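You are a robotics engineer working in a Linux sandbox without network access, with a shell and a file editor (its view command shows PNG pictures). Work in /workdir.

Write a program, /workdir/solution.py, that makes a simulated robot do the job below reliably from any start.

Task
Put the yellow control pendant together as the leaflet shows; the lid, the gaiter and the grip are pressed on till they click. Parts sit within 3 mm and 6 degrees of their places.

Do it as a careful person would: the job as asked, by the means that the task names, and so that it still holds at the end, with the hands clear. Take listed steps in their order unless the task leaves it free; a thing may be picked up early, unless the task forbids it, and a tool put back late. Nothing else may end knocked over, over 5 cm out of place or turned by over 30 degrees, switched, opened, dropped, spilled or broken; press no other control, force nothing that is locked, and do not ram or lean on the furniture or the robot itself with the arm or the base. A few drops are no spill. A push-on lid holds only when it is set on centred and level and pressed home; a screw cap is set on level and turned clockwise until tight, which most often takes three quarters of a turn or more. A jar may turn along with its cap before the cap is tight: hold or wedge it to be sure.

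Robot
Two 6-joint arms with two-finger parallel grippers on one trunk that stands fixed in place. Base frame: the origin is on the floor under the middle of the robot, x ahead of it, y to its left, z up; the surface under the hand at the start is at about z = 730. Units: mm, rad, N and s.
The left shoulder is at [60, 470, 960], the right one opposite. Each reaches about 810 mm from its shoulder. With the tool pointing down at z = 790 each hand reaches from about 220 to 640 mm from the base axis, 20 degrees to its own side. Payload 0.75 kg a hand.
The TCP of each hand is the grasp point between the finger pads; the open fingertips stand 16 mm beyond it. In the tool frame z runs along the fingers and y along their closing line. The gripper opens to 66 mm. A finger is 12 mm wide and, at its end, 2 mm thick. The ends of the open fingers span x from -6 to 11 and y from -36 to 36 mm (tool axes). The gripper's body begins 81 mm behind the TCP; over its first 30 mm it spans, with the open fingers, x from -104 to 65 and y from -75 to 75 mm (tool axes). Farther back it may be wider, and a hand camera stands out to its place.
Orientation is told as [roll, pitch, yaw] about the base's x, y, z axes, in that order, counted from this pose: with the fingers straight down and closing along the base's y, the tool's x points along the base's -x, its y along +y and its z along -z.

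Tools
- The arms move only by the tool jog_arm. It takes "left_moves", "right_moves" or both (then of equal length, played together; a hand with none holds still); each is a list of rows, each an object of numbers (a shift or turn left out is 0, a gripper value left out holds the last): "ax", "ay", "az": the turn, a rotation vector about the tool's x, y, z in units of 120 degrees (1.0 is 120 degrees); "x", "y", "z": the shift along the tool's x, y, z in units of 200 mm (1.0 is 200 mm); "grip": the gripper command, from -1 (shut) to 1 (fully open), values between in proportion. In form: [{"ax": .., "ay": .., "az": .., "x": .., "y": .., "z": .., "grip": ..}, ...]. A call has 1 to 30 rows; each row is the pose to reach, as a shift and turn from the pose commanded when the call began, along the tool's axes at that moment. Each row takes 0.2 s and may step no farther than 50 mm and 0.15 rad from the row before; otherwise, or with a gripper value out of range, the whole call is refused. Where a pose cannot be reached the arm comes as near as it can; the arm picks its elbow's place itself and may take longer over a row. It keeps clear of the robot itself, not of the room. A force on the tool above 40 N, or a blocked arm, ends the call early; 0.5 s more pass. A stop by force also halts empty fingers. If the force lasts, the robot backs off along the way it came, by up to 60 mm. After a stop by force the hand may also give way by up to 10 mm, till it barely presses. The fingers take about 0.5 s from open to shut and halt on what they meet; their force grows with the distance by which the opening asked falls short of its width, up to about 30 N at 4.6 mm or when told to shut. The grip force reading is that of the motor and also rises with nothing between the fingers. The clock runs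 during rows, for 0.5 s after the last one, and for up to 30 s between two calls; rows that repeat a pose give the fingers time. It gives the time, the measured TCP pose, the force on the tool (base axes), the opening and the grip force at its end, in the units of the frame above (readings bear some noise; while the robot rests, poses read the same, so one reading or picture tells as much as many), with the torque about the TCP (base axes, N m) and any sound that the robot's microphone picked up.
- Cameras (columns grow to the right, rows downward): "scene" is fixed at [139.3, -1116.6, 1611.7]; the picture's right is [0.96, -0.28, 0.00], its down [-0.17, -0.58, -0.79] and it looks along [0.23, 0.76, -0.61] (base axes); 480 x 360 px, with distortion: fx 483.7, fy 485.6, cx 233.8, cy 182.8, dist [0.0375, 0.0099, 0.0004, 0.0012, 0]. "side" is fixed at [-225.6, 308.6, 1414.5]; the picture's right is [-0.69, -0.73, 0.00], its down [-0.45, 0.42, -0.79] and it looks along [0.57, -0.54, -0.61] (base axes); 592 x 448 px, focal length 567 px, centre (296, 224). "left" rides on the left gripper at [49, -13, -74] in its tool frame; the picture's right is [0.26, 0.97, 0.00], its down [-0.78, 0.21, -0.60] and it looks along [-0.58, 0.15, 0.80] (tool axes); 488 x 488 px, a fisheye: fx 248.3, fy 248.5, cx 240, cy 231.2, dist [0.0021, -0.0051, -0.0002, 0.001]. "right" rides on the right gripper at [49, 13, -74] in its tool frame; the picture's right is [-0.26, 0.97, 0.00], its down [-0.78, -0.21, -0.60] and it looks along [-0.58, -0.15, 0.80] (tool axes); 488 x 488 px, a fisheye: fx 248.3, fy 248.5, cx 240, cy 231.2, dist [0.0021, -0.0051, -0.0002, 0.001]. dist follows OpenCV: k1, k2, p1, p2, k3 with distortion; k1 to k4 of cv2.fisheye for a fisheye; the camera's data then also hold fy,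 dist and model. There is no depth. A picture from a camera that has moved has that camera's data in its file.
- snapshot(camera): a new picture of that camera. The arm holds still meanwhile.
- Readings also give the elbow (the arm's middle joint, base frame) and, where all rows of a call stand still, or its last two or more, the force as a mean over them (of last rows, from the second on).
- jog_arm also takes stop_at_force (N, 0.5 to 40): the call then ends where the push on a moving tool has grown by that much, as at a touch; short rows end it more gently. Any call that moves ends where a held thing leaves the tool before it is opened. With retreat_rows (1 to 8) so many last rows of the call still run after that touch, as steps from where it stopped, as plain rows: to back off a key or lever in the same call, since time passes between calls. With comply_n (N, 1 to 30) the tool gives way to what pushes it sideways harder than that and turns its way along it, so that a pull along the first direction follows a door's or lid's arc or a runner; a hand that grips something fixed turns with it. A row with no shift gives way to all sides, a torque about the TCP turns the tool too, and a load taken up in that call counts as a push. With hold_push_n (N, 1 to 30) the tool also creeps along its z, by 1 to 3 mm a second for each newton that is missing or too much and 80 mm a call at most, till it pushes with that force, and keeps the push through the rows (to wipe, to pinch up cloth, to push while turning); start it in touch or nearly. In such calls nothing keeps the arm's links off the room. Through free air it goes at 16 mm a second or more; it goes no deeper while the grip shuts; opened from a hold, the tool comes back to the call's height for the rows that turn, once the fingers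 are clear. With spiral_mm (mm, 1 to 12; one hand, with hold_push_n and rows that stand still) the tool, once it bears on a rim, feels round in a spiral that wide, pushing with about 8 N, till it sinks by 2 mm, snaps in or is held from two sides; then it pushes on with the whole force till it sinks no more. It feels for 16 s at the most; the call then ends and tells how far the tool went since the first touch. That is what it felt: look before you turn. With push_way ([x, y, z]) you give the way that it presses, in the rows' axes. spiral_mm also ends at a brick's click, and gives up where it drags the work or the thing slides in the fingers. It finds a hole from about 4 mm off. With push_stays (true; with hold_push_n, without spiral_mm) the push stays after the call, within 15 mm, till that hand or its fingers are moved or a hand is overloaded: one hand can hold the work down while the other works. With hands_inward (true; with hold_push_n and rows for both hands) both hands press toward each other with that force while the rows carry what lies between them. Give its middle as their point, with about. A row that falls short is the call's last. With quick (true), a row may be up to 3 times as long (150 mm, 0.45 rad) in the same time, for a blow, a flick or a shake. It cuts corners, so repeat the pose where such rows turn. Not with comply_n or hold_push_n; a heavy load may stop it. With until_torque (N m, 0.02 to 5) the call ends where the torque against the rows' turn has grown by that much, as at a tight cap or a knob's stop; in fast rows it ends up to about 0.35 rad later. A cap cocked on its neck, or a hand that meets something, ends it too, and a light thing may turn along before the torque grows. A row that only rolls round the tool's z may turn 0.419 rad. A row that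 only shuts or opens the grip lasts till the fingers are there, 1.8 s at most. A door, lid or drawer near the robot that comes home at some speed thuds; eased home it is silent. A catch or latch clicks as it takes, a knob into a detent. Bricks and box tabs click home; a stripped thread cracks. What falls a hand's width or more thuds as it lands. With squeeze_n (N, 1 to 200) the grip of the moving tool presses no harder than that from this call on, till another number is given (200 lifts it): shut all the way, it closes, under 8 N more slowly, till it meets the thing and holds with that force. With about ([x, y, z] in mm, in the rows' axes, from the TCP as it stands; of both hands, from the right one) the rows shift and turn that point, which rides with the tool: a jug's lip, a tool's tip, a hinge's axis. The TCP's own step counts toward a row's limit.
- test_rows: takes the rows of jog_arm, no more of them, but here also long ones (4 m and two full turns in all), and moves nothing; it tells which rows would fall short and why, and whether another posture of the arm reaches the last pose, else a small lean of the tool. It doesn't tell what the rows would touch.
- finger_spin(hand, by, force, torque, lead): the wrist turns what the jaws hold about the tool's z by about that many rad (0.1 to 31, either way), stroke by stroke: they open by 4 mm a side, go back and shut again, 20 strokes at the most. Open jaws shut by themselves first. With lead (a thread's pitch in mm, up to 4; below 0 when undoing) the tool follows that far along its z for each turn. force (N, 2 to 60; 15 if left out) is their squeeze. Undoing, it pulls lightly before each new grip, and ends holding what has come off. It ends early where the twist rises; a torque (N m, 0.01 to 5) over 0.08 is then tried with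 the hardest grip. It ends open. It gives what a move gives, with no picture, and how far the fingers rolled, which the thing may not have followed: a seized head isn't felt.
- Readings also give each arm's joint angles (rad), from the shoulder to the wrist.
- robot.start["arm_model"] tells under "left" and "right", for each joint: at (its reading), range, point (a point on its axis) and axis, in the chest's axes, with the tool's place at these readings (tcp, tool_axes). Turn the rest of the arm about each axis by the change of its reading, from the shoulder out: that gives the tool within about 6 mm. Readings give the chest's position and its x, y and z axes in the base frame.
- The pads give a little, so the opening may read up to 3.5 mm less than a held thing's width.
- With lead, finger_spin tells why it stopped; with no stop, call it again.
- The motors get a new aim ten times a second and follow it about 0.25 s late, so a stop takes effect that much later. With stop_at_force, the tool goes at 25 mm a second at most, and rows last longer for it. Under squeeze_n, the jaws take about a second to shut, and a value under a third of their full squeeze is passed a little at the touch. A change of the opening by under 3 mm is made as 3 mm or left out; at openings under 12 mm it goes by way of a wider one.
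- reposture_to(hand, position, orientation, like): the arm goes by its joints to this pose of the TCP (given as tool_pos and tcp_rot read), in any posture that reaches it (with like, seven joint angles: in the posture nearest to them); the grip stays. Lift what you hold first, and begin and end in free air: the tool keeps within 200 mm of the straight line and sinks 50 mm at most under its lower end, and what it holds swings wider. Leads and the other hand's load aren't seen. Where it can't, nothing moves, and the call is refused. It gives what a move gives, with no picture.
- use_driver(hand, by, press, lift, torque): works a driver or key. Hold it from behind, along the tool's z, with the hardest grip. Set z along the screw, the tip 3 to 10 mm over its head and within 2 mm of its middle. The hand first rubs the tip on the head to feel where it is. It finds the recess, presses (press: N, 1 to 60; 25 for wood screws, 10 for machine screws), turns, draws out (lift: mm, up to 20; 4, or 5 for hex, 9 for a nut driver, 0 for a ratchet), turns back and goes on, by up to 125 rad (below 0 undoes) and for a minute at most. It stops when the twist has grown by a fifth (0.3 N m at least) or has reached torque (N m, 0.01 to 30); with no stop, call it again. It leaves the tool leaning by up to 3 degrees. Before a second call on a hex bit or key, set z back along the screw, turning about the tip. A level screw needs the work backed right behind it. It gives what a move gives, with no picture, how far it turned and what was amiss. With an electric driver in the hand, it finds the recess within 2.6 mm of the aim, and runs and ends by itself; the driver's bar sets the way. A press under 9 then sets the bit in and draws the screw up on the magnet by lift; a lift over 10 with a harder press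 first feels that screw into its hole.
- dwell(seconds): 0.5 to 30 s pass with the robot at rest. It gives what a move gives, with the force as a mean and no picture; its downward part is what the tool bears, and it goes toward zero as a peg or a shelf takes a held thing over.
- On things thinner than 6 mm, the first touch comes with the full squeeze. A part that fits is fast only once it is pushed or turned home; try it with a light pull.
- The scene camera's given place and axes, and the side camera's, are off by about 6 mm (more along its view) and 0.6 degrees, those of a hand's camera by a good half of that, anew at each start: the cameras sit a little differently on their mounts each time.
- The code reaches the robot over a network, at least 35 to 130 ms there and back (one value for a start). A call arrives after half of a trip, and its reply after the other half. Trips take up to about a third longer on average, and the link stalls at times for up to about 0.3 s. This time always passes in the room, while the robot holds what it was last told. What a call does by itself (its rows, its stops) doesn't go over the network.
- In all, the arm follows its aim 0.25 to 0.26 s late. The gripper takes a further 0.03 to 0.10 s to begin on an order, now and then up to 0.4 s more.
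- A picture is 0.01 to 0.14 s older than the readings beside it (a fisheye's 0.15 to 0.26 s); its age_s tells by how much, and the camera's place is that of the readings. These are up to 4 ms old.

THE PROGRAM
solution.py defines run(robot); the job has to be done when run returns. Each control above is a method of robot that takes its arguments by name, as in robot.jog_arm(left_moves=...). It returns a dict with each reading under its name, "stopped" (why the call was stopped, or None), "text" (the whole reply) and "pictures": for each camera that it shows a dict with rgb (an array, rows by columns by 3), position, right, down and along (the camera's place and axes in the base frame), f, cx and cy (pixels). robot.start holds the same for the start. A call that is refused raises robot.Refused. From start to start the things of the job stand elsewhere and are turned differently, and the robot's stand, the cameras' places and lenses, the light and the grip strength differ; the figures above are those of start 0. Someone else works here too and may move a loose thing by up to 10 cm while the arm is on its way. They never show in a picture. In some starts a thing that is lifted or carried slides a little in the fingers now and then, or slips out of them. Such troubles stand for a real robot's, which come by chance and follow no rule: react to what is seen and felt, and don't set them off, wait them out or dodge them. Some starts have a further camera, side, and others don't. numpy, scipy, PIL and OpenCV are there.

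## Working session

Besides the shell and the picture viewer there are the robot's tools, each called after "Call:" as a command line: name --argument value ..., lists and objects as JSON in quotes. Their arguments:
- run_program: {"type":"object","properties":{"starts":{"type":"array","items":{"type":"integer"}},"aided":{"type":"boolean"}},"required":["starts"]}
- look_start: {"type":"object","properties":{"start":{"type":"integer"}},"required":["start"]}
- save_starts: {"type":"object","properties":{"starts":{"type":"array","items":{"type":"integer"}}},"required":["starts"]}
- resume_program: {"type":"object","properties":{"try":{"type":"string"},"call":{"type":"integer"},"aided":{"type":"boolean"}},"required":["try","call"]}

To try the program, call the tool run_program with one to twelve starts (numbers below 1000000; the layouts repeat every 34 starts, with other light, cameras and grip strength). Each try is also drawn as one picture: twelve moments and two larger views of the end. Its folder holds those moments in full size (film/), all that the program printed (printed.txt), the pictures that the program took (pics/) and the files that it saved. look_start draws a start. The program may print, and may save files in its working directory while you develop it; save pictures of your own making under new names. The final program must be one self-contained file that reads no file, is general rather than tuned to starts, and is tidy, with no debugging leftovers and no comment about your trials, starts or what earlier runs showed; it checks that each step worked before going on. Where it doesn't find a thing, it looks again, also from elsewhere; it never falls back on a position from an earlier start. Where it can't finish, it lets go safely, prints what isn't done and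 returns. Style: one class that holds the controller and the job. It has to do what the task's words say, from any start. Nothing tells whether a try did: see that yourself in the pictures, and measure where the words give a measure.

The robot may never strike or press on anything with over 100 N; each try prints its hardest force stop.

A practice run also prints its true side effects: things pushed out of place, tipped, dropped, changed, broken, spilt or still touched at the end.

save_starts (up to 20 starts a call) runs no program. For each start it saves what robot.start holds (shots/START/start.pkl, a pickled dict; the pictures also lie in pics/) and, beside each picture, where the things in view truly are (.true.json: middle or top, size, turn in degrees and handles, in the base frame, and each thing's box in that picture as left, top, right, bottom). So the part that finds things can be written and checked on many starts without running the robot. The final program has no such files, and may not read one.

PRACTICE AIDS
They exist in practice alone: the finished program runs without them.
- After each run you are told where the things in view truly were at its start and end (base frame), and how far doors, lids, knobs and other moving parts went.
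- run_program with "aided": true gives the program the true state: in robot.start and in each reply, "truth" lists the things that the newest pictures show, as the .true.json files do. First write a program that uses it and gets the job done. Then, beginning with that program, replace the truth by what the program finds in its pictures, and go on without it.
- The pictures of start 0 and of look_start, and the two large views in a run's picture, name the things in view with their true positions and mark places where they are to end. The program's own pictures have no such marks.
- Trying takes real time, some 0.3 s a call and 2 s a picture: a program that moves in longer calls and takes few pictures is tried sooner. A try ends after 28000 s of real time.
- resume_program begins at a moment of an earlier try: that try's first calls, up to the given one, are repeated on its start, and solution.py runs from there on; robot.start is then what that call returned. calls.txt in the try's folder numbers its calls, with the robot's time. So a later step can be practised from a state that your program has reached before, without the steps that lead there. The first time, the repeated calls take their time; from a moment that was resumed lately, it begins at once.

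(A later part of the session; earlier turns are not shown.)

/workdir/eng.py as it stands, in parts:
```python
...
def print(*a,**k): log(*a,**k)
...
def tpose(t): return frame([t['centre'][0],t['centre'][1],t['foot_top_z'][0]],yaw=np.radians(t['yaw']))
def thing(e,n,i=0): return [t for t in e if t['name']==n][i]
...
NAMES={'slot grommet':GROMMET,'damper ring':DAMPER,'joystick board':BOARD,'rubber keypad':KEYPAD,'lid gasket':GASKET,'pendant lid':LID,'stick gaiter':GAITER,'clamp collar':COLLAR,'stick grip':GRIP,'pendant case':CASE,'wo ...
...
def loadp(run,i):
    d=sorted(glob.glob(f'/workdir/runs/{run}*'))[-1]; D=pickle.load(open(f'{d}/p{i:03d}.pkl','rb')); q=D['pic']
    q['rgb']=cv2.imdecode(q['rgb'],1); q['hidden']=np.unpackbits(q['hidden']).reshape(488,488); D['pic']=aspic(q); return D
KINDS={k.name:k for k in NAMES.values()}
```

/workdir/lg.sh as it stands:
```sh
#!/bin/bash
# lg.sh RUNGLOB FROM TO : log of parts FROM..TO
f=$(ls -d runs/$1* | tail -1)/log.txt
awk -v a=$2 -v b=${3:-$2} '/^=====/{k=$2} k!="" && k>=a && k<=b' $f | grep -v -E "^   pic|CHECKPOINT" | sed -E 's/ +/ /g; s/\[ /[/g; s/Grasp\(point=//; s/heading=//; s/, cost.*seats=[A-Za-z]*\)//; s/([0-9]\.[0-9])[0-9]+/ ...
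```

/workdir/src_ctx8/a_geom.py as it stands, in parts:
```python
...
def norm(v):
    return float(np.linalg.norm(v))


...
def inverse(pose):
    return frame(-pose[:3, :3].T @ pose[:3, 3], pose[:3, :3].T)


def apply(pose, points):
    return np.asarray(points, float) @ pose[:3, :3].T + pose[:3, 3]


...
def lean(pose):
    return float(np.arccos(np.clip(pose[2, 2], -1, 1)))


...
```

```bash
cd /workdir; ./lg.sh 035_start119 6 6; echo; ./lg.sh 035_start122 6 6
```

```text
===== 6 gasket cpu 41
[542.9] PLAN gasket left 2.2 (0, 0, 0.5), 1.5, width=54 19.0 [406.6 1.2]
[542.9] travel right [330. -330. 950.] 1 30.0
[550.7] travel left [556.9 149.4 788.5] 1 30.0
[556.1] locate gasket 0.9 0.9 [-1.0 0.0 0.1 7.5 2.9 -3.1]
[564.4] at grasp [-0.1 0.2 -1.3] [-4. 0.8 1. ]
[568.7] closed 25.5 8.5 [2.1 -0.3 -0.7] [-2.6 1.2 0.8]
[570.1] load 0.9 [-1.6 0.0 1.2 1.0 -5.3 -0.2] 25.5
[570.1] travel left [406.7 7.7 769.1] 3 30.0
 WIDTH 332 left 25.5 -> 51.0 16.0 t 573.9
[573.9] load 0.9 [-2.2 -0.3 2.4 0.7 1.8 -0.3 ] 51.0
 WIDTH 334 left 51.0 -> 53.4 11.8 t 575.1
[581.3] aside [-0.0 0.3 6.9] [-7.3 10.1 13.3]
 WIDTH 339 left 62.1 -> 61.5 0.0 t 583.7
[583.7] PLAN gasket right 1.0 (0, 0, 0.5), 1.5, width=54 19.0 None
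[583.7] travel left [330. 300. 950.] 1 30.0
[590.4] travel right [406.7 -3.9 773.8] 1 30.0
 MOVED lid gasket [403.0, -2.0, 751.0] -91.0 0 -> [405.0, 2.0, 732.0] -90.0 0
[595.7] locate gasket 0.9 0.9 [1.1 1.0 0.8 -2.2 6.1 0.3]
[601.9] at grasp [-0.3 0.0 -1.4] [-1.6 -1. 1.5]
[604.1] closed 53.4 7.7 [0.0 0.7 -1.9] [-2.2 -2.7 1.3]
 STOP 348 stopped in row 4 (right hand): the held thing left the tool; the commanded pose is now the measured one
 WIDTH 348 right 53.4 -> 44.7 0.1 t 605.7
[605.7] SLIP gasket [402.9 -4.2 774.8]
[605.7] TROUBLE the gasket slipped out of the fingers TRUE [-109. -139. -43.6] yaw 0 tilt 0 at [405.0, 2.0, 732.0]
[605.7] travel right [385.9 -25.6 936.8] 1 30.0
 WIDTH 349 right 44.7 -> 0.0 22.1 t 611.8
[611.8] find gasket 0.9 err [2. 1. -1.] yaw 0 tilt 0/0
[611.8] PLAN gasket right 1.0 (0, 0, 0.5), 1.5, width=54 19.0 None
[611.8] travel right [405.5 -2.8 773.5] 1 30.0
[620.3] locate gasket 0.9 0.9 [-0.3 0.9 1.1 5.1 0.2 -0.2]
[631.1] at grasp [-0.1 -0.2 -1.7] [-2.8 -5.5 3.6]
[634.3] closed 53.4 7.7 [0.0 2.8 -0.8] [-1.9 -2.3 2.4]
 STOP 361 stopped in row 4 (right hand): the held thing left the tool; the commanded pose is now the measured one
 WIDTH 361 right 53.4 -> 43.5 0.0 t 635.8
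[635.8] SLIP gasket [405.6 -2.3 779.8]
[635.8] TROUBLE the gasket slipped out of the fingers TRUE [-109. -140. -43.6] yaw 0 tilt 0 at [404.0, 2.0, 732.0]
[635.8] travel right [388.6 -23.7 936.8] 1 30.0
 WIDTH 362 right 43.5 -> 0.0 0.7 t 641.9
 MOVED lid gasket [404.0, 2.0, 732.0] -90.0 0 -> [398.0, 0.0, 732.0] -89.0 0
[641.9] find gasket 0.9 err [1. 1. -1.] yaw 1 tilt 0/0
[641.9] PLAN gasket right 1.0 (0, 0, 0.5), 1.5, width=54 19.0 None
[641.9] travel right [398.8 -4.4 773.6] 1 30.0
[650.0] locate gasket 0.9 0.9 [-0.6 0.4 0.9 6.7 2.1 -0.4]
[658.4] at grasp [0.6 -0.1 -1.1] [-2.1 -2.9 0.8]
[660.4] closed 53.4 8 [0.3 0.4 -1.5] [-2.4 -2.8 1. ]
 STOP 372 stopped in row 4 (right hand): the held thing left the tool; the commanded pose is now the measured one
 WIDTH 372 right 53.4 -> 44.4 0.2 t 661.9
[661.9] SLIP gasket [399.6 -3.3 778.5]
[661.9] TROUBLE the gasket slipped out of the fingers TRUE [-107. -146. -43.6] yaw 1 tilt 0 at [398.0, 0.0, 732.0]
[661.9] travel right [382.7 -24.8 936.8] 1 30.0
 WIDTH 373 right 44.4 -> 0.0 0.0 t 667.9
[667.9] find gasket 0.9 err [1. 1. -1.] yaw 1 tilt 0/0
[667.9] PLAN gasket right 1.0 (0, 0, 0.5), 1.5, width=54 19.0 None
[667.9] travel right [400.2 -3.8 773.5] 1 30.0
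[676.4] locate gasket 0.9 0.9 [-0.4 0.4 0.9 4.5 2.3 -0.2]
[684.9] at grasp [-0.7 -0.3 -1.6] [-3.1 -4.5 2.3]
[687.9] closed 53.4 8.2 [0.5 2.6 -0.7] [-1.5 -2.0 1.3 ]
 STOP 384 stopped in row 4 (right hand): the held thing left the tool; the commanded pose is now the measured one
 WIDTH 384 right 53.4 -> 26.7 0.1 t 690.6
[690.6] SLIP gasket [400.3 -4.6 779.0]
[690.6] TROUBLE the gasket slipped out of the fingers TRUE [-108. -145. -43.6] yaw 1 tilt 0 at [399.0, 1.0, 732.0]
Stopped: the gasket slipped out of the fingers. Not fitted: gasket, lid, gaiter, collar, grip
[690.6] travel right [330. -330. 950.] 1 30.0

===== 6 gasket cpu 92
[713.2] PLAN gasket left 1.8 (0, 0, 0.5), 1.5, width=54 10.0 [293.5 -24.9 ]
[713.2] travel right [330. -330. 950.] 1 30.0
[720.2] travel left [535.1 140.1 787.1] 1 30.0
[725.0] locate gasket 0.9 0.9 [3.8 2.4 2.2 23.4 -2.1 -3.8 ]
[733.0] at grasp [0.6 -0.4 0.3] [-1.9 1. 1.6]
[738.0] BAD GRASP 0.3
[740.8] TROUBLE the fingers got no good hold of the gasket TRUE [-260.2 66.5 -31.6] yaw 14 tilt 0 at [533.0, 136.0, 744.0]
[740.8] PLAN gasket left 1.8 (0, 0, 0.5), -1.5, width=54 10.0 [293.5 -24.9 ]
[740.8] travel left [532.3 143.4 789.4] 1 30.0
[744.8] locate gasket 0.9 0.9 [-0.4 -0.0 -0.1 3.6 -0.8 0.5]
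[752.8] at grasp [0.4 -0.7 1.0] [-1.6 -0.4 0.8]
[753.8] at grasp [0.1 -0.4 -1.2] [-1.8 0.9 0.6]
[758.9] BAD GRASP 0
[761.6] TROUBLE the fingers got no good hold of the gasket TRUE [-260.2 66.5 -31.6] yaw 14 tilt 0 at [533.0, 136.0, 744.0]
[761.6] PLAN gasket left 2.4 (0, 0, 0.5), 1.5, width=54 10.0 [293.5 11.1 ]
[761.6] travel left [531.6 146.9 788.5] 1 30.0
[774.5] locate gasket 0.9 0.9 [-5.1 -0.2 1.1 -0.5 0.9 -0.2 ]
[782.5] at grasp [2.4 -0.7 1.2] [-0.5 0.1 0.6]
[783.5] at grasp [1.8 -0.5 -0.9] [-0.8 -0.5 1.4]
[788.6] BAD GRASP 0
[791.8] TROUBLE the fingers got no good hold of the gasket TRUE [-260.2 66.5 -31.6] yaw 14 tilt 0 at [533.0, 136.0, 744.0]
[791.8] PLAN gasket left 2.4 (0, 0, 0.5), -1.5, width=54 10.0 [293.5 11.1 ]
[791.8] travel left [533.0 141.9 789.7] 1 30.0
[798.8] locate gasket 0.9 0.9 [0.2 0.0 -0.1 0.2 -1.7 -1.1]
[811.5] at grasp [0.2 0.2 -0.9] [-2.6 2.3 0.6]
[816.4] BAD GRASP 0.5
[819.3] TROUBLE the fingers got no good hold of the gasket TRUE [-260.2 66.5 -31.6] yaw 14 tilt 0 at [533.0, 136.0, 744.0]
Stopped: the fingers got no good hold of the gasket. Not fitted: gasket, lid, gaiter, collar, grip
[819.3] travel left [330. 300. 950.] 1 30.0
```

```bash
cd /workdir && ./lg.sh 035_start120 6 7 | grep -v -E "\] step|travel" | head -90
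```

```text
===== 6 gasket cpu 65
[580.5] PLAN gasket left 4.1 (0, 0, 0.5), 1.5, width=54 19.0 [441.6 108.9]
[595.9] locate gasket 0.9 0.9 [-1.8 0.3 0.0 8.6 1.8 -3.4]
[604.1] at grasp [-0.6 0.7 -0.5] [-4.6 2.4 1.1]
[608.8] closed 25.2 9.1 [0.4 -0.0 -0.2] [-2.9 1.3 1.4]
[610.2] load 0.9 [-0.1 -0.1 0.2 1.8 2.6 -1.8] 25.2
[612.6] load 0.9 [-0.0 0. -0.0 1.5 -1.3 -1.1] 25.2
 WIDTH 336 left 25.2 -> 25.5 9.2 t 619.7
[619.7] aside [0.5 0.8 1.5] [-5.6 5.4 7.9]
[623.6] PLAN gasket right 2.7 (70, 0, 0.5), 1.5, width=54 19.0 None
 MOVED lid gasket [442.0, 108.0, 757.0] -90.0 0 -> [441.0, 111.0, 732.0] -90.0 0
[643.5] locate gasket 0.9 0.9 [-1.0 -0.4 -0.2 0.5 4.7 5. ]
[652.0] at grasp [-0.5 -0.3 -1.7] [-3.2 -3.3 1.3]
[655.6] closed 25.8 7.9 [0.0 2.1 -1.9] [-0.4 -0.8 1.9]
[657.0] load 0.9 [-1.4 0.6 -0.8 -2.7 -4.3 -3.1] 25.8
 STOP 350 stopped in row 8 (right hand): the held thing left the tool; the commanded pose is now the measured one
 SOUND 350 heard: thud
 WIDTH 350 right 25.8 -> 18.7 0.0 t 659.9
[659.9] SLIP gasket [487.0 -56.7 882.7]
[659.9] TROUBLE the gasket slipped out of the fingers TRUE [-218. -54.2 -18.6] yaw 0 tilt 1 at [438.0, 109.0, 757.0]
 WIDTH 351 right 18.7 -> 0.0 24.2 t 664.9
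 MOVED lid gasket [438.0, 109.0, 757.0] -89.0 1 -> [410.0, 104.0, 740.0] -86.0 13
[664.9] find gasket 0.5 err [-1. -1. -9.] yaw 0 tilt 0/13
[664.9] PLAN gasket right 3.2 (91.1, 0, 0.5), 0.0, width=3.8 10.0 [441.6 -275.0]
[684.3] SHORT [-6.0 4.1 11.5 -0.0 -0.0 0.0] [0.9 1.0 0.8 -0.1 1.1 -2.1]
[685.3] locate gasket 0.8 0.8 [-3.5 -0.6 10.2 44.6 3.7 -1.9]
 WIDTH 358 right 45.2 -> 24.1 0.0 t 688.3
 WIDTH 359 right 24.1 -> 21.1 0.1 t 690.7
[694.1] at grasp [-0.9 0.5 -1.1] [-2.7 -4.3 0.9]
[696.3] closed 2.7 11.5 [0.1 1.8 -1.5] [-0.7 -1.3 0.8]
[697.7] load 0.9 [0.7 1.2 -0.2 -139.0 -3.4 -3.6 ] 2.7
 STOP 366 stopped in row 21 (right hand): the held thing left the tool; the commanded pose is now the measured one
 WIDTH 366 right 2.7 -> 0.0 26.4 t 709.8
[709.8] SLIP gasket [533.7 -280.8 770.0]
[709.8] TROUBLE the gasket slipped out of the fingers TRUE [-213.5 -81.3 -0.6] yaw 3 tilt 14 at [411.0, 104.0, 775.0]
 MOVED lid gasket [411.0, 104.0, 775.0] -86.0 14 -> [443.0, -273.0, 732.0] 0.0 0
[715.4] find gasket 0.5 err [1. -3. 1.] yaw 1 tilt 0/0
[715.4] PLAN gasket right 0.6 (0, 0, 0.5), 1.5, width=54 0 None
[720.7] locate gasket 0.9 0.9 [-0.6 -1.8 1.0 4.7 -2.9 -1.0]
[728.9] at grasp [0.2 -0.1 -0.2] [-1.8 -1.2 0.8]
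[733.1] closed 25.5 9 [1.5 1.9 -0.3] [-0.0 -0.4 0.7]
[734.5] load 0.9 [-0.5 0.3 -0.1 -3.0 6.8 -0.0] 25.5
 STOP 379 stopped in row 8 (right hand): the held thing left the tool; the commanded pose is now the measured one
 SOUND 379 heard: thud
 WIDTH 379 right 25.5 -> 13.9 0.0 t 737.0
[737.0] SLIP gasket [471.2 -239.4 894.4]
[737.0] TROUBLE the gasket slipped out of the fingers TRUE [163.1 -55.9 -12.6] yaw 89 tilt 0 at [443.0, -272.0, 763.0]
 WIDTH 380 right 13.9 -> 0.0 7.7 t 739.4
 MOVED lid gasket [443.0, -272.0, 763.0] 0.0 0 -> [444.0, -269.0, 732.0] -4.0 0
[739.4] find gasket 0.9 err [1. -3. 1.] yaw 1 tilt 0/0
[739.4] PLAN gasket right 0.6 (0, 0, 0.5), 1.5, width=54 0 None
[749.5] locate gasket 0.9 0.9 [0.5 -0.3 1.0 -1.6 6.8 0.5]
[757.6] at grasp [-0.3 -0.0 -0.2] [-1.6 -0.9 0.8]
[761.8] closed 25.8 8.1 [-0.3 0.7 -0.3] [-1.3 -0.7 0.9]
[763.2] load 0.9 [1.9 0.3 -0.2 -1.2 -14.9 1.3] 25.8
[773.7] load 0.9 [0.6 -0.1 -0.2 -1.2 1.4 0.1 ] 25.8
[773.7] locate case 0.5 0.5 [-0.0 0.1 -0.0 3.0 -1.6 -0.5]
[781.5] load 0.9 [0.2 0.0 0.2 -0.4 3.7 -0.7] 25.8
[781.5] locate case 0.6 0.6 [0.3 -0.0 -0.4 2.1 -1.2 -1.5]
[792.2] lined up [-0.2 0.2 71.1] [-7.0 2.5 -4.2]
 WIDTH 405 right 25.8 -> 52.7 12.0 t 794.4
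[794.4] down 40 [-0.2 1.0 38.7 ] [-0.2 -0.9 0. ] 52.7
 WIDTH 406 right 52.7 -> 53.4 10.7 t 796.0
[796.0] down 12 [0.1 1.1 15.5] [0. 0.7 0.6] 53.4
[796.0] load 0.9 [-1.8 0.1 0.8 2.8 -3.6 -0.3] 53.4
[796.0] locate case 0.5 0.5 [-0.1 0.2 0.6 0.7 3.1 -0.3]
[798.4] down 6 [-0.8 2.4 6.3] [-0.8 0.3 0.9] 53.4
[814.5] wiggle 1 [0.2 0.3 0.7] [1.3 0.3 9.5] 53.4
[814.5] load 0.9 [0.4 -0.0 0.0 0.8 16.2 0.8] 53.4
[814.5] end [0.2 -0.1 0.8]
[820.5] locate case 0.6 0.6 [-0.2 -0.1 1.0 0.1 0.8 1.7]
[820.5] SEAT gasket 1 0.9 [0.3 0.0 -0.3 -2.1 -3.3 0.3] 0.3 TRUE [0. -0. 0.4] yaw 0 tilt 0 at [496.0, -108.0, 776.0]
[825.0] locate case 0.6 0.6 [0.0 -0.1 -0.4 1.1 0.1 -0.1 ]
[832.1] locate case 0.7 0.7 [-0.0 -0.3 -0.2 -6.0 0.2 0.6]
[832.1] SEAT gasket 3 0.9 [0.2 0.0 -0.1 9.4 -0.1 0.4] 0.2 TRUE [0. -0. 0.4] yaw 0 tilt 0 at [496.0, -108.0, 776.0]
===== 7 lid cpu 100
[832.1] PLAN lid right 1.6 (30, 0, 6.3), 1.5, width=54 26.0 None
[842.1] locate lid 0.8 0.8 [2.6 -2.2 0.2 -0.0 -7.1 -3.3]
[848.0] at grasp [0.2 -0.8 -0.9] [-2.1 -3.6 1.4]
[849.4] closed 53.0 32.8 [-0.3 0.2 -0.6] [-1.8 -2.9 0.9]
[850.8] load 0.7 [-1.0 0.1 0.3 2.0 -0.1 8.7] 53.0
 STOP 439 stopped in row 11 (right hand): the held thing left the tool; the commanded pose is now the measured one
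 WIDTH 439 right 53.0 -> 0.0 20.3 t 854.4
[854.4] SLIP lid [427.6 -150.6 863.2]
[854.4] TROUBLE the lid slipped out of the fingers TRUE [-227.2 -125.1 -14.7] yaw -1 tilt 0 at [367.0, 117.0, 764.0]
 MOVED pendant lid [367.0, 117.0, 764.0] -90.0 0 -> [422.0, -78.0, 745.0] -103.0 3
[859.5] find lid 0.5 err [2. -0. -7.] yaw 1 tilt 0/3
[859.5] PLAN lid right 2.1 (36.0, 0, 11.8), 2.3, width=28 0 [381.6 -35.0]
[869.0] locate lid 0.3 0.3 [1.9 -0.4 2.7 1.5 -9.5 3.8]
[878.0] at grasp [0.9 1.0 2.9] [-1.7 -2. 3.4]
```

```bash
cd /workdir && ./lg.sh 035_start120 7 8 | tail -n +14 | grep -v -E "travel|locate case" | awk '!/\] step/ || NR%3==0' | head -150
```

```text
 MOVED pendant lid [367.0, 117.0, 764.0] -90.0 0 -> [422.0, -78.0, 745.0] -103.0 3
[859.5] find lid 0.5 err [2. -0. -7.] yaw 1 tilt 0/3
[859.5] PLAN lid right 2.1 (36.0, 0, 11.8), 2.3, width=28 0 [381.6 -35.0]
[869.0] locate lid 0.3 0.3 [1.9 -0.4 2.7 1.5 -9.5 3.8]
[878.0] at grasp [0.9 1.0 2.9] [-1.7 -2. 3.4]
[880.4] closed 25.8 32.9 [0.9 1.2 3.1] [-1.1 -1.7 1.0]
[881.8] load 0.7 [-1.6 -0.8 6.6 -64.4 84.2 -5.8] 25.8
[884.5] load 0.7 [0.1 0.2 -0.6 5.8 -5.4 -3.0] 25.8
[889.3] aside [1.6 0.8 1.3] [-2.2 -4. 4.7]
[892.8] PLAN lid right 0.5 (0, 0, 6.3), 1.5, width=54 0 None
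 MOVED pendant lid [379.0, -34.0, 761.0] -90.0 1 -> [381.0, -34.0, 738.0] -90.0 0
[897.8] locate lid 0.8 0.8 [2.5 -0.3 0.8 -1.1 -5.0 5.8]
[906.3] at grasp [0.0 0.1 -0.6] [-1.4 -3.5 0.3]
[907.7] closed 53.4 32.8 [0.1 0.4 -0.7] [-1.9 -2.9 1.2]
[909.1] load 0.7 [-0.4 0.5 0.7 -0.0 -1.3 -1.9] 53.4
[912.0] load 0.8 [-0. 0.0 0.0 -0.6 0.2 -0.1] 53.4
[919.7] load 0.8 [0.3 -0.0 -0.0 -0.5 0.1 0.6] 53.4
[923.0] lined up [0.1 -0.3 12.6] [-2.3 4.4 5.3]
[924.0] down 9 [0.1 -0.4 8.9] [-1.1 -0.8 0.3] 53.4
[926.0] step 1.1 [0.5 -0.0 7.2] [2.9 -0.6 6. ] 53.4 [1.4 -0.3 -0.3]
[932.2] wiggle 1 [-1.3 -1.3 5.4] [-0.9 -1.9 1.3] 53.4
[934.2] step 1.1 [0.4 -0.9 5.2] [-2. -3.2 2. ] 53.4 [1.4 -1.3 -2.3]
[937.1] step 1.1 [0.5 -0.9 2.6] [-1.6 -3.4 1.5] 53.4 [-5.3 -7.4 -0.3]
[941.9] press 12 [-0. 0.2 -0.9] [0. -0. -0.] [-2.6 -4.6 14. ] 53.4
 SOUND 491 heard: snap
[943.5] press 20 [-0.4 -0.4 -1.5] [1.9 2.0 -0.0] [-0.8 -3.8 23.3] 53.4
[944.9] eased [-0.6 -0.2 -1.5] [-5.1 -5.9 2. ]
[944.9] load 0.8 [-0.6 0.0 0.2 2.3 -8.7 1.2] 53.4
[944.9] end [0.2 -0.4 0.4]
[950.7] SEAT lid 1 0.9 [1.1 -0.2 0.7 -3.9 0.9 4.5] 1.6 TRUE [0. -0. 0.2] yaw 0 tilt 0 at [496.0, -108.0, 779.0]
===== 8 gaiter cpu 112
[950.7] PLAN gaiter right -0.1 (0, 0, 29), 0, width=14 10.0 None
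 MOVED stick gaiter [604.0, -291.0, 747.0] 31.0 0 -> [623.0, -237.0, 747.0] 28.0 0
[957.8] locate gaiter 0 0.8 [14.5 43.4 -0.0 -0.8 0.2 -34.9]
[957.8] PLAN gaiter right -0.1 (0, 0, 29), 0, width=14 10.0 None
[962.1] locate gaiter 0.1 0.8 [4.7 10.6 0.1 -0.5 -0.3 -25.8]
[972.9] at grasp [-0.1 0.2 -0.5] [-0.4 -0.9 1.7]
[973.9] at grasp [-0.1 0.0 -2.2] [-0.2 0.1 2.6]
[975.3] closed 12.2 15.2 [-1.1 -0.3 -0.9] [-3.3 -2.1 5.4]
[976.7] load 0.6 [-0.2 -0.1 0.4 -18.7 2.3 2.5] 12.2
[979.8] load 0.5 [0.7 1.5 2.6 -23.9 -3.0 -4.1] 12.2
[987.7] load 0.8 [0.1 0.1 0.1 -1.2 -0.0 -0.7] 12.2
[987.7] lined up [0.4 0.1 55.7] [1.7 3.4 -4.2]
[989.8] down 40 [1.2 0.8 41.5] [-0.5 0.1 1.2] 12.2
[991.0] down 32 [0.2 0.5 31.7] [0.6 0.2 0.1] 12.2
[992.0] down 26 [0.3 0.6 27.0] [-0.1 -0.1 1.3] 12.2
[994.0] step 1.1 [-0.7 -0.2 24.2 ] [0.3 0.6 0.7] 12.2 [-4.8 3.4 3.8]
[997.0] step 1.1 [-0.3 -1.0 21.6 ] [-0.1 -0.8 0.5] 12.2 [1.0 7.0 2.6]
[1000.0] step 1.1 [-0.1 0.9 19.5] [0.5 -0.5 1.5] 12.2 [-8.4 9.4 4.8]
[1003.0] step 3 [-0.9 -0.0 10.3] [-1.5 -1.3 0.4] 12.2 [-0.2 1.5 4.1]
[1006.0] step 0.7 [0.9 0.6 7.5] [-1.2 -1.3 5.2] 12.2 [-3.2 10.2 3.4 ]
[1012.2] wiggle 1 [2.6 1.0 7.4] [-1.1 -0.6 6.4] 12.2
 MOVED rubber keypad [495.0, -83.0, 774.0] 91.0 0 -> [496.0, -82.0, 775.0] 91.0 4
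 MOVED joystick board [496.0, -108.0, 795.0] -89.0 0 -> [499.0, -107.0, 796.0] -89.0 5
[1012.2] load 0.7 [0.1 0.5 -0. 34.4 -1.0 -1.3] 12.2
[1018.5] wiggle 2 [1.3 0.4 7. ] [-0.8 -0.2 3.6] 12.2
[1019.5] step 0.7 [1.1 0.4 6.9 ] [-0.8 -0.3 4. ] 12.2 [9.7 -18.6 10.4]
[1019.5] load 0.9 [0.2 0.8 0.4 62.2 -1.1 -2.2] 12.2
[1025.9] wiggle 3 [-2.2 0.4 5.6] [-3. -0.6 7.6] 12.2
[1025.9] load 0.9 [-0.0 -0.1 0.8 16.3 1.4 0.4] 12.2
[1032.2] wiggle 4 [-3.3 0.1 6.3] [-3.7 -2.4 4.1] 12.2
[1033.2] load 0.9 [-0.0 -0.8 0.4 -15.0 1.6 1.2] 12.2
[1039.5] wiggle 5 [-1.5 0.8 6.4] [-4.5 -3.6 8.2] 12.2
[1039.5] load 0.9 [0.1 0.6 -0.0 14.2 0.2 -1.0] 12.2
[1045.9] wiggle 6 [-2.9 0.3 6.5 ] [-3.1 -3.2 6. ] 12.2
[1045.9] load 0.9 [-0.1 -0.6 0.2 -12.2 2.2 1.7] 12.2
[1052.2] wiggle 7 [-1.1 1.0 6.4] [-4. -3. 10.] 12.2
[1052.2] load 0.9 [0.1 1.0 -0.2 24.3 -0.1 -1.3 ] 12.2
[1060.0] load 0.8 [-0.1 -0.3 -0.0 0.7 1.8 1.3] 12.2
[1063.5] lined up [-0.3 -0.3 55.5] [-4.3 -3.6 -1.4]
[1064.7] down 40 [-0.4 -0.0 39.6] [0.4 -0.4 0.5] 12.2
[1065.7] down 32 [0.4 0.3 32.7] [1.1 0. 1.4] 12.2
[1066.7] down 26 [0.1 0.8 25.8] [0.1 -0.4 1.4] 12.2
[1067.7] step 0 [-1.4 0.8 24.8] [0.9 0.8 1.9] 12.2 [8.4 -2.6 -2.1]
[1070.8] step 1.1 [0.5 -0.2 23.0] [0.1 -1.2 2.5] 12.2 [15.0 4.9 1.1]
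[1073.8] step 1.1 [0.1 -0.0 21.6] [0. 1.1 1.2] 12.2 [16.1 6.8 0.6]
[1076.8] step 1.1 [-0.0 -0.0 18.7] [0. 1.3 1.2] 12.2 [16.1 6.8 -1.3]
[1079.8] step 3 [0.1 0.0 10.7] [-0.2 -0.8 2.7] 12.2 [17.4 6.4 -2.1]
[1087.0] wiggle 1 [1.5 0.6 10.1] [-0.5 -0.5 3.9] 12.2
[1088.0] step 0.7 [1.7 0.7 10.0] [0.5 0.3 6.3] 12.2 [8.8 9.3 1.4]
[1088.0] load 0.9 [0.0 1.9 -0.5 43.7 0.3 -0.5] 12.2
[1094.3] wiggle 2 [0.9 -0.2 9.1] [0.9 -0.4 6.4] 12.2
[1094.3] load 0.8 [0.3 1.2 -0.3 38.2 -2.7 -4.3] 12.2
[1100.6] wiggle 3 [-1.2 -0.8 8.8] [0.6 -1.2 4.7] 12.2
[1100.6] load 0.9 [0.1 -0.3 -0.0 -6.6 -2.0 -2.4] 12.2
[1107.0] wiggle 4 [-2.9 0.5 6.1] [-1.3 -0.6 6.7] 12.2
[1107.0] load 0.8 [-0.3 0.0 0.1 8.4 5.2 6.7] 12.2
[1113.3] wiggle 5 [-3.7 -0.9 6.4] [0.5 -0.5 2.8] 12.2
[1114.3] step 1.1 [-3.5 -0.8 6.3] [-1. -0.7 3.9] 12.2 [58.8 -69.9 0.8]
[1114.3] load 0.9 [0.1 -1.1 0.4 -28.8 -0.8 -1.5 ] 12.2
[1120.6] wiggle 6 [-2.2 0.6 6.3] [-1.3 -0.5 6.4] 12.2
[1120.6] load 0.8 [-0.3 0.5 0.0 15.3 3.8 4.7] 12.2
[1127.0] wiggle 7 [-2.5 -0.5 6.4] [-1. -0.5 3.5] 12.2
[1128.0] load 0.9 [0.2 -0.3 -0.0 -7.0 -2.1 -3.2] 12.2
[1134.3] wiggle 8 [-2.4 0.3 6.3] [-1.5 0.3 6.2] 12.2
[1134.3] load 0.8 [-0.2 0.1 0.0 6.1 3.2 4.1] 12.2
[1139.6] load 0.8 [-0.0 -0.2 -0.1 -1.0 0.8 0.8] 12.2
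[1145.5] lined up [0.3 0.1 56.0] [-0.2 6.8 7.7 ]
[1146.9] down 40 [0.4 0.6 39.7] [1.3 -0.1 1.1] 12.2
[1147.9] down 32 [0.4 0.5 31.8] [-0.6 -0.1 0.5] 12.2
[1149.1] down 26 [-0.0 0.4 26.9] [-0.7 -0.2 0.8] 12.2
[1151.1] step 0 [-0.9 0.4 24.8] [-0.5 0.3 1.6] 12.2 [0.9 8.6 -2.4]
[1154.1] step 0 [-0.6 -0.3 23.5 ] [-1.2 0.1 1.2] 12.2 [10.8 12.4 -11.0]
[1157.0] step 1.1 [0.6 -0.3 21.4] [-0.9 0.8 1.9] 12.2 [9.5 16.3 -10.7]
[1160.1] step 1.1 [-0.6 -0.0 18.2] [-1.2 0.1 2.1] 12.2 [10.3 9.6 -4.7]
[1163.0] step 3 [-0.6 0.3 11.0] [1.3 1.1 1.1] 12.2 [8.6 8.6 -5.3]
[1170.2] wiggle 1 [0.5 0.8 9.6] [-0.5 -0.4 4.1] 12.2
[1171.2] step 0.7 [0.5 0.8 9.6] [-0.6 0.3 5.2] 12.2 [8.2 16.5 -8.0]
[1171.2] load 0.8 [0.0 1.5 -0.2 35.2 0.4 0.7] 12.2
[1177.6] wiggle 2 [0.1 0.1 9.3 ] [0. 0.2 4.1] 12.2
[1178.6] step 0.7 [0.1 0.2 9.3 ] [-0.7 1.1 6. ] 12.2 [22.9 -13.4 -7.7 ]
[1178.6] load 0.8 [0. 1. -0.2 31.1 0.6 1.1 ] 12.2
[1184.9] wiggle 3 [0.5 0.0 9.2] [0.8 -0.1 5.2] 12.2
[1184.9] load 0.8 [0.2 0.2 -0.1 13.6 -2.4 -2.8 ] 12.2
[1191.2] wiggle 4 [-0.5 -0.3 9.0] [0.9 0.1 4.1] 12.2
[1192.2] load 0.8 [-0.1 -0.4 0.1 -4.1 2.3 3.1 ] 12.2
[1198.6] wiggle 5 [2.3 0.0 8.9] [1.4 0. 6. ] 12.2
[1198.6] load 0.8 [0.0 -0.1 0.1 2.9 -0.5 -0.1] 12.2
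[1204.9] wiggle 6 [1.1 -0.5 9.4] [1.4 0.6 3.5] 12.2
[1205.9] load 0.8 [-0.2 -1.4 0.5 -22.6 2.4 3.0] 12.2
[1212.2] wiggle 7 [4.9 1.0 9.1] [2.5 0.8 6.4] 12.2
[1212.2] load 0.8 [0.6 1.4 -0.5 46.3 -7.5 -8.2] 12.2
[1218.6] wiggle 8 [0.9 -0.5 8.8] [0.7 0. 4. ] 12.2
[1219.6] step 0.7 [1.1 -0.3 8.6] [0.6 -0.6 4.8] 12.2 [51.8 -68.9 -2.8 ]
[1219.6] load 0.8 [-0.5 -2.6 1.0 -44.2 6.7 8.4] 12.2
[1219.6] TROUBLE the gaiter does not go into its seat TRUE [-1.9 7.4 5.1] yaw -6 tilt 1 at [504.0, -142.0, 804.0]
 MOVED rubber keypad [496.0, -83.0, 775.0] 92.0 4 -> [495.0, -83.0, 774.0] 91.0 0
 MOVED joystick board [500.0, -108.0, 796.0] -88.0 6 -> [497.0, -108.0, 795.0] -89.0 0
[1225.5] load 0.8 [-0.0 -0.1 -0.1 -8.0 0.7 0.6 ] 12.2
[1232.6] aside [1.7 0.7 5.0] [-4.1 -7.2 8.1]
[1236.2] PLAN gaiter right 0.0 (0, 0, 29), 0, width=14 0 None
 MOVED stick gaiter [370.0, -34.0, 766.0] -7.0 4 -> [371.0, -35.0, 747.0] -7.0 0
[1241.3] locate gaiter 0.9 0.9 [-2.0 -2.1 -0.0 -0.4 0.3 0.3]
 WIDTH 651 right 47.3 -> 31.3 0.1 t 1243.8
[1254.8] at grasp [-0.3 -0.6 -1.7] [-0.7 -0.6 4.5]
[1257.2] closed 12.6 16.6 [-0.3 -1. -0.1] [-0.4 -1.3 6.8]
 WIDTH 660 right 12.6 -> 12.2 16.4 t 1258.6
[1258.6] load 0.8 [0.7 1.4 4.8 -54.4 -2.9 -0.4] 12.2
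[1262.8] load 0.8 [0.1 -0.0 0.0 -7.7 0.3 -1.1] 12.2
[1270.0] load 0.9 [0.0 0. 0.1 -3.5 0.7 -0.4] 12.2
[1270.0] lined up [0.2 0.0 55.9 ] [-4.3 3.5 -2.6]
[1272.3] down 40 [1.0 0.6 41.2] [-0.1 0.2 1. ] 12.2
[1273.5] down 32 [0.4 0.2 30.9] [0.4 -0.3 0.4] 12.2
[1274.5] down 26 [0.6 0.9 26.7 ] [0.4 0.2 1.1] 12.2
[1275.5] step 0 [-0.8 -0.2 23.7] [1.2 0.9 1.1] 12.2 [1.9 5.4 2.1]
[1278.5] step 1.1 [0.2 0.3 22.5] [0.9 0.8 1.5] 12.2 [0.4 11.5 2.0]
[1281.5] step 1.1 [-0.3 -0.1 19.4] [-0.1 -0.7 0.9] 12.2 [0.4 11.5 2. ]
[1284.5] step 1.1 [0.1 0.3 16.9] [1.2 0.1 0.5] 12.2 [-0.5 13.2 2. ]
[1287.5] step 3 [-1.7 -0.3 9.6] [-3.7 -2.2 2.5] 12.2 [7.7 5.4 -1.2]
[1295.7] wiggle 1 [-1.0 1.3 6.5] [-0.1 -1. 8.5] 12.2
```

```bash
cd /workdir && cat > cmpload.py <<'E'
import sys
from eng import *
run=sys.argv[1]; a,b=int(sys.argv[2]),int(sys.argv[3])
for i in range(a,b+1):
    try: D=loadp(run,i)
    except Exception: continue
    if not D['load']: continue
    k=KINDS[D['load'][0]]; C=[p for n,p in D['things'] if n=='case'][0]; P=inverse(C)@D['tool']@D['load'][1]
    TC=tpose(thing(D['truth'],'pendant case')); ts=[t for t in D['truth'] if NAMES[t['name']] is k]
    est=apply(P,[0,0,k.height/2]); t=min(ts,key=lambda t:norm(apply(inverse(TC),t['centre'])-est))
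    b_=thing(D['truth'],'joystick board')
    print(i,k.name,'est',est.round(1),'lean %.1f'%np.degrees(lean(P)),P[:2,2].round(2),'true',apply(inverse(TC),t['centre']).round(1),t['tilt'],'tip',apply(inverse(C)@D['tool'],FINGERTIP).round(1),'y-axis',(inverse(C)@D['tool'])[:3,1].round(2),'board',b_['tilt'])
E
grep -n "pic" runs/035_start120/log.txt | awk -F: '{print $2,$3}' | tail -75 | head -3; awk '/===== 8/{f=1} f&&/pic/{print $2; if(++n==1) exit}' runs/035_start120/log.txt
```

```text
   pic 115 call 578 
   pic 116 call 580 
   pic 117 call 582 
102
```

```bash
cd /workdir && python cmpload.py 035_start120 102 140; cat hv.py
```

```text
104 gaiter est [131.8 124.7  47.5] lean 1.0 [ 0.01 -0.01] true [130.2 126.7  48. ] 0 tip [132.1 124.1  59.5] y-axis [-0.97 -0.23  0.01] board 0
105 gaiter est [ 32.3  -2.9 129. ] lean 0.3 [0. 0.] true [ 30.   -0.5 129. ] 2 tip [ 32.4  -3.  140.6] y-axis [-0.87 -0.5   0.01] board 0
106 gaiter est [ 36.2   0.5 124.6] lean 0.3 [ 0. -0.] true [ 35.1   3.4 122. ] 3 tip [ 35.7   2.5 133.5] y-axis [-0.87 -0.5   0.  ] board 0
107 gaiter est [35.2  2.4 76.3] lean 1.1 [ 0.01 -0.02] true [34.1  5.4 74. ] 4 tip [34.8  4.5 85.1] y-axis [-0.87 -0.49 -0.  ] board 5
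108 gaiter est [35.5  1.5 75.8] lean 1.2 [-0.01  0.02] true [34.1  4.4 73. ] 5 tip [35.2  3.6 84.6] y-axis [-0.87 -0.49 -0.  ] board 4
109 gaiter est [34.7 -1.  74.5] lean 5.2 [-0.05  0.08] true [34.   1.4 71. ] 2 tip [34.6  1.1 82.9] y-axis [-0.86 -0.5  -0.01] board 1
110 gaiter est [34.8 -1.5 75.1] lean 6.3 [-0.06  0.09] true [34.   1.4 71. ] 0 tip [35.   0.3 82.7] y-axis [-0.86 -0.5  -0.  ] board 0
111 gaiter est [34.3 -0.2 75.3] lean 5.3 [-0.05  0.08] true [34.   1.4 71. ] 1 tip [34.8  0.9 82.6] y-axis [-0.87 -0.49 -0.01] board 0
112 gaiter est [34.7 -1.3 75.3] lean 6.2 [-0.05  0.09] true [34.   1.4 71. ] 0 tip [35.1  0.3 82.6] y-axis [-0.87 -0.49 -0.  ] board 0
113 gaiter est [34.1  0.2 75.3] lean 5.3 [-0.05  0.08] true [34.   1.4 71. ] 2 tip [34.6  1.3 82.4] y-axis [-0.87 -0.5  -0.  ] board 1
114 gaiter est [ 36.9   0.3 123.3] lean 0.3 [-0.  0.] true [ 36.1   3.4 119. ] 5 tip [ 37.6   1.3 130.6] y-axis [-0.87 -0.5  -0.  ] board 0
115 gaiter est [35.2  1.6 78.9] lean 0.7 [-0.01 -0.01] true [35.1  3.4 74. ] 1 tip [36.   2.2 86.4] y-axis [-0.87 -0.5  -0.01] board 2
116 gaiter est [35.8  1.4 78.1] lean 2.3 [-0.03  0.03] true [35.1  3.4 74. ] 1 tip [36.1  3.1 86.1] y-axis [-0.86 -0.5  -0.01] board 2
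117 gaiter est [36.  -0.1 77.7] lean 4.8 [-0.05  0.07] true [36.1  3.4 74. ] 1 tip [36.2  2.3 86. ] y-axis [-0.86 -0.5  -0.01] board 2
118 gaiter est [34.7 -1.9 75. ] lean 4.4 [-0.04  0.06] true [35.   1.4 71. ] 1 tip [35.2  0.4 83.5] y-axis [-0.87 -0.5  -0.01] board 0
119 gaiter est [35.8 -2.3 75.1] lean 5.2 [-0.06  0.07] true [35.   0.4 72. ] 1 tip [36.1 -0.3 83.4] y-axis [-0.86 -0.5  -0.01] board 0
120 gaiter est [34.7 -1.4 75.2] lean 3.4 [-0.03  0.05] true [35.   1.4 71. ] 0 tip [35.5  0.1 83.1] y-axis [-0.87 -0.5  -0.  ] board 0
121 gaiter est [35.5 -1.7 75.3] lean 4.5 [-0.05  0.06] true [35.   1.4 71. ] 0 tip [35.9 -0.1 83.2] y-axis [-0.86 -0.5  -0.01] board 0
122 gaiter est [34.9 -1.6 75.2] lean 3.9 [-0.04  0.05] true [35.   1.4 71. ] 0 tip [35.7 -0.1 83.1] y-axis [-0.86 -0.51 -0.01] board 0
123 gaiter est [ 37.2   0.4 123.3] lean 0.3 [ 0. -0.] true [ 36.1   3.4 120. ] 5 tip [ 38.1   1.4 131.2] y-axis [-0.86 -0.51  0.01] board 0
124 gaiter est [35.1  0.2 78.5] lean 1.1 [-0.01 -0.02] true [35.   2.4 75. ] 2 tip [36.   1.  86.6] y-axis [-0.86 -0.51 -0.01] board 1
125 gaiter est [35.5  0.4 78.2] lean 1.5 [-0.02  0.01] true [35.1  3.4 74. ] 0 tip [36.   2.  86.5] y-axis [-0.86 -0.51 -0.  ] board 2
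126 gaiter est [35.4  1.1 78.1] lean 3.0 [-0.04  0.03] true [35.1  4.4 74. ] 1 tip [35.6  3.1 86.6] y-axis [-0.86 -0.51 -0.01] board 3
127 gaiter est [35.7  0.6 77.9] lean 3.9 [-0.04  0.06] true [35.1  4.4 74. ] 1 tip [36.2  2.8 86.5] y-axis [-0.86 -0.5   0.  ] board 3
128 gaiter est [35.5  3.1 77.8] lean 3.2 [-0.04  0.04] true [35.1  6.4 74. ] 1 tip [36.   4.8 86.4] y-axis [-0.86 -0.5  -0.  ] board 5
129 gaiter est [35.9  2.  78.2] lean 3.6 [-0.04  0.05] true [35.1  6.4 75. ] 1 tip [36.5  3.6 86.6] y-axis [-0.87 -0.5  -0.  ] board 5
130 gaiter est [34.7  5.2 78.1] lean 1.9 [-0.03  0.02] true [34.2  8.4 74. ] 3 tip [35.8  5.7 86. ] y-axis [-0.87 -0.5  -0.  ] board 8
131 gaiter est [35.6  2.3 77.5] lean 4.9 [-0.05  0.07] true [34.1  7.4 74. ] 1 tip [36.7  3.7 85.9] y-axis [-0.86 -0.51 -0.  ] board 6
132 gaiter est [ -80.1 -124.5   39.7] lean 0.8 [ 0.01 -0.01] true [ -76.2 -124.7   36. ] 4 tip [ -79.7 -126.7   47.2] y-axis [-0.85  0.53  0.02] board 0
134 gaiter est [ -76.2 -122.9   43.8] lean 0.1 [0. 0.] true [ -75.2 -124.7   45. ] 0 tip [ -76.1 -122.8   55.8] y-axis [-0.85  0.52  0.  ] board 0
135 gaiter est [ 37.2   0.2 128.6] lean 0.1 [0. 0.] true [ 37.    2.4 125. ] 3 tip [ 36.3   3.1 135.7] y-axis [-0.87 -0.5  -0.  ] board 0
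136 gaiter est [ 36.4   0.1 125. ] lean 0.2 [-0. -0.] true [ 36.1   3.4 121. ] 4 tip [ 35.5   3.1 131.9] y-axis [-0.87 -0.5  -0.  ] board 0
137 gaiter est [34.6 -1.2 75.4] lean 0.5 [-0.   -0.01] true [34.   1.4 71. ] 2 tip [33.8  2.  82.3] y-axis [-0.86 -0.5  -0.01] board 1
138 gaiter est [34.5 -1.5 76. ] lean 0.8 [ 0.   -0.01] true [34.   1.4 72. ] 2 tip [33.8  1.6 82.6] y-axis [-0.86 -0.5  -0.01] board 0
139 gaiter est [34.4 -1.4 75.9] lean 1.2 [ 0.   -0.02] true [34.   1.4 71. ] 1 tip [33.8  1.6 82.3] y-axis [-0.86 -0.5  -0.01] board 0
140 gaiter est [34.3 -1.2 76.3] lean 1.9 [ 0.01 -0.03] true [34.   1.4 72. ] 2 tip [33.6  1.8 82.6] y-axis [-0.87 -0.5  -0.01] board 0
# hv.py half size run:pic... : raw crop round the fingertips, bright; with the load at its believed pose
from eng import *
import sys
half=float(sys.argv[1]); size=int(sys.argv[2]); ims=[]
for a in sys.argv[3:]:
    raw=a.endswith('r'); run,i=a.rstrip('r').split(':'); D=loadp(run,int(i)); p=D['pic']
    kind=KINDS[D['load'][0]]; T=D['tool']@D['load'][1]; P=apply(T,[0,0,kind.height/2])
    im=crop(p,P,half,size)[0] if raw else show(p,[(kind.solids,T)],P,half,size)
    if raw: im=gam(im,.7,220)
    cv2.putText(im,a[-8:],(4,16),0,.5,(255,255,0),1); ims.append(im)
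dv.save('v/a.png',dv.tile(ims,min(len(ims),max(1,1400//size))))
```

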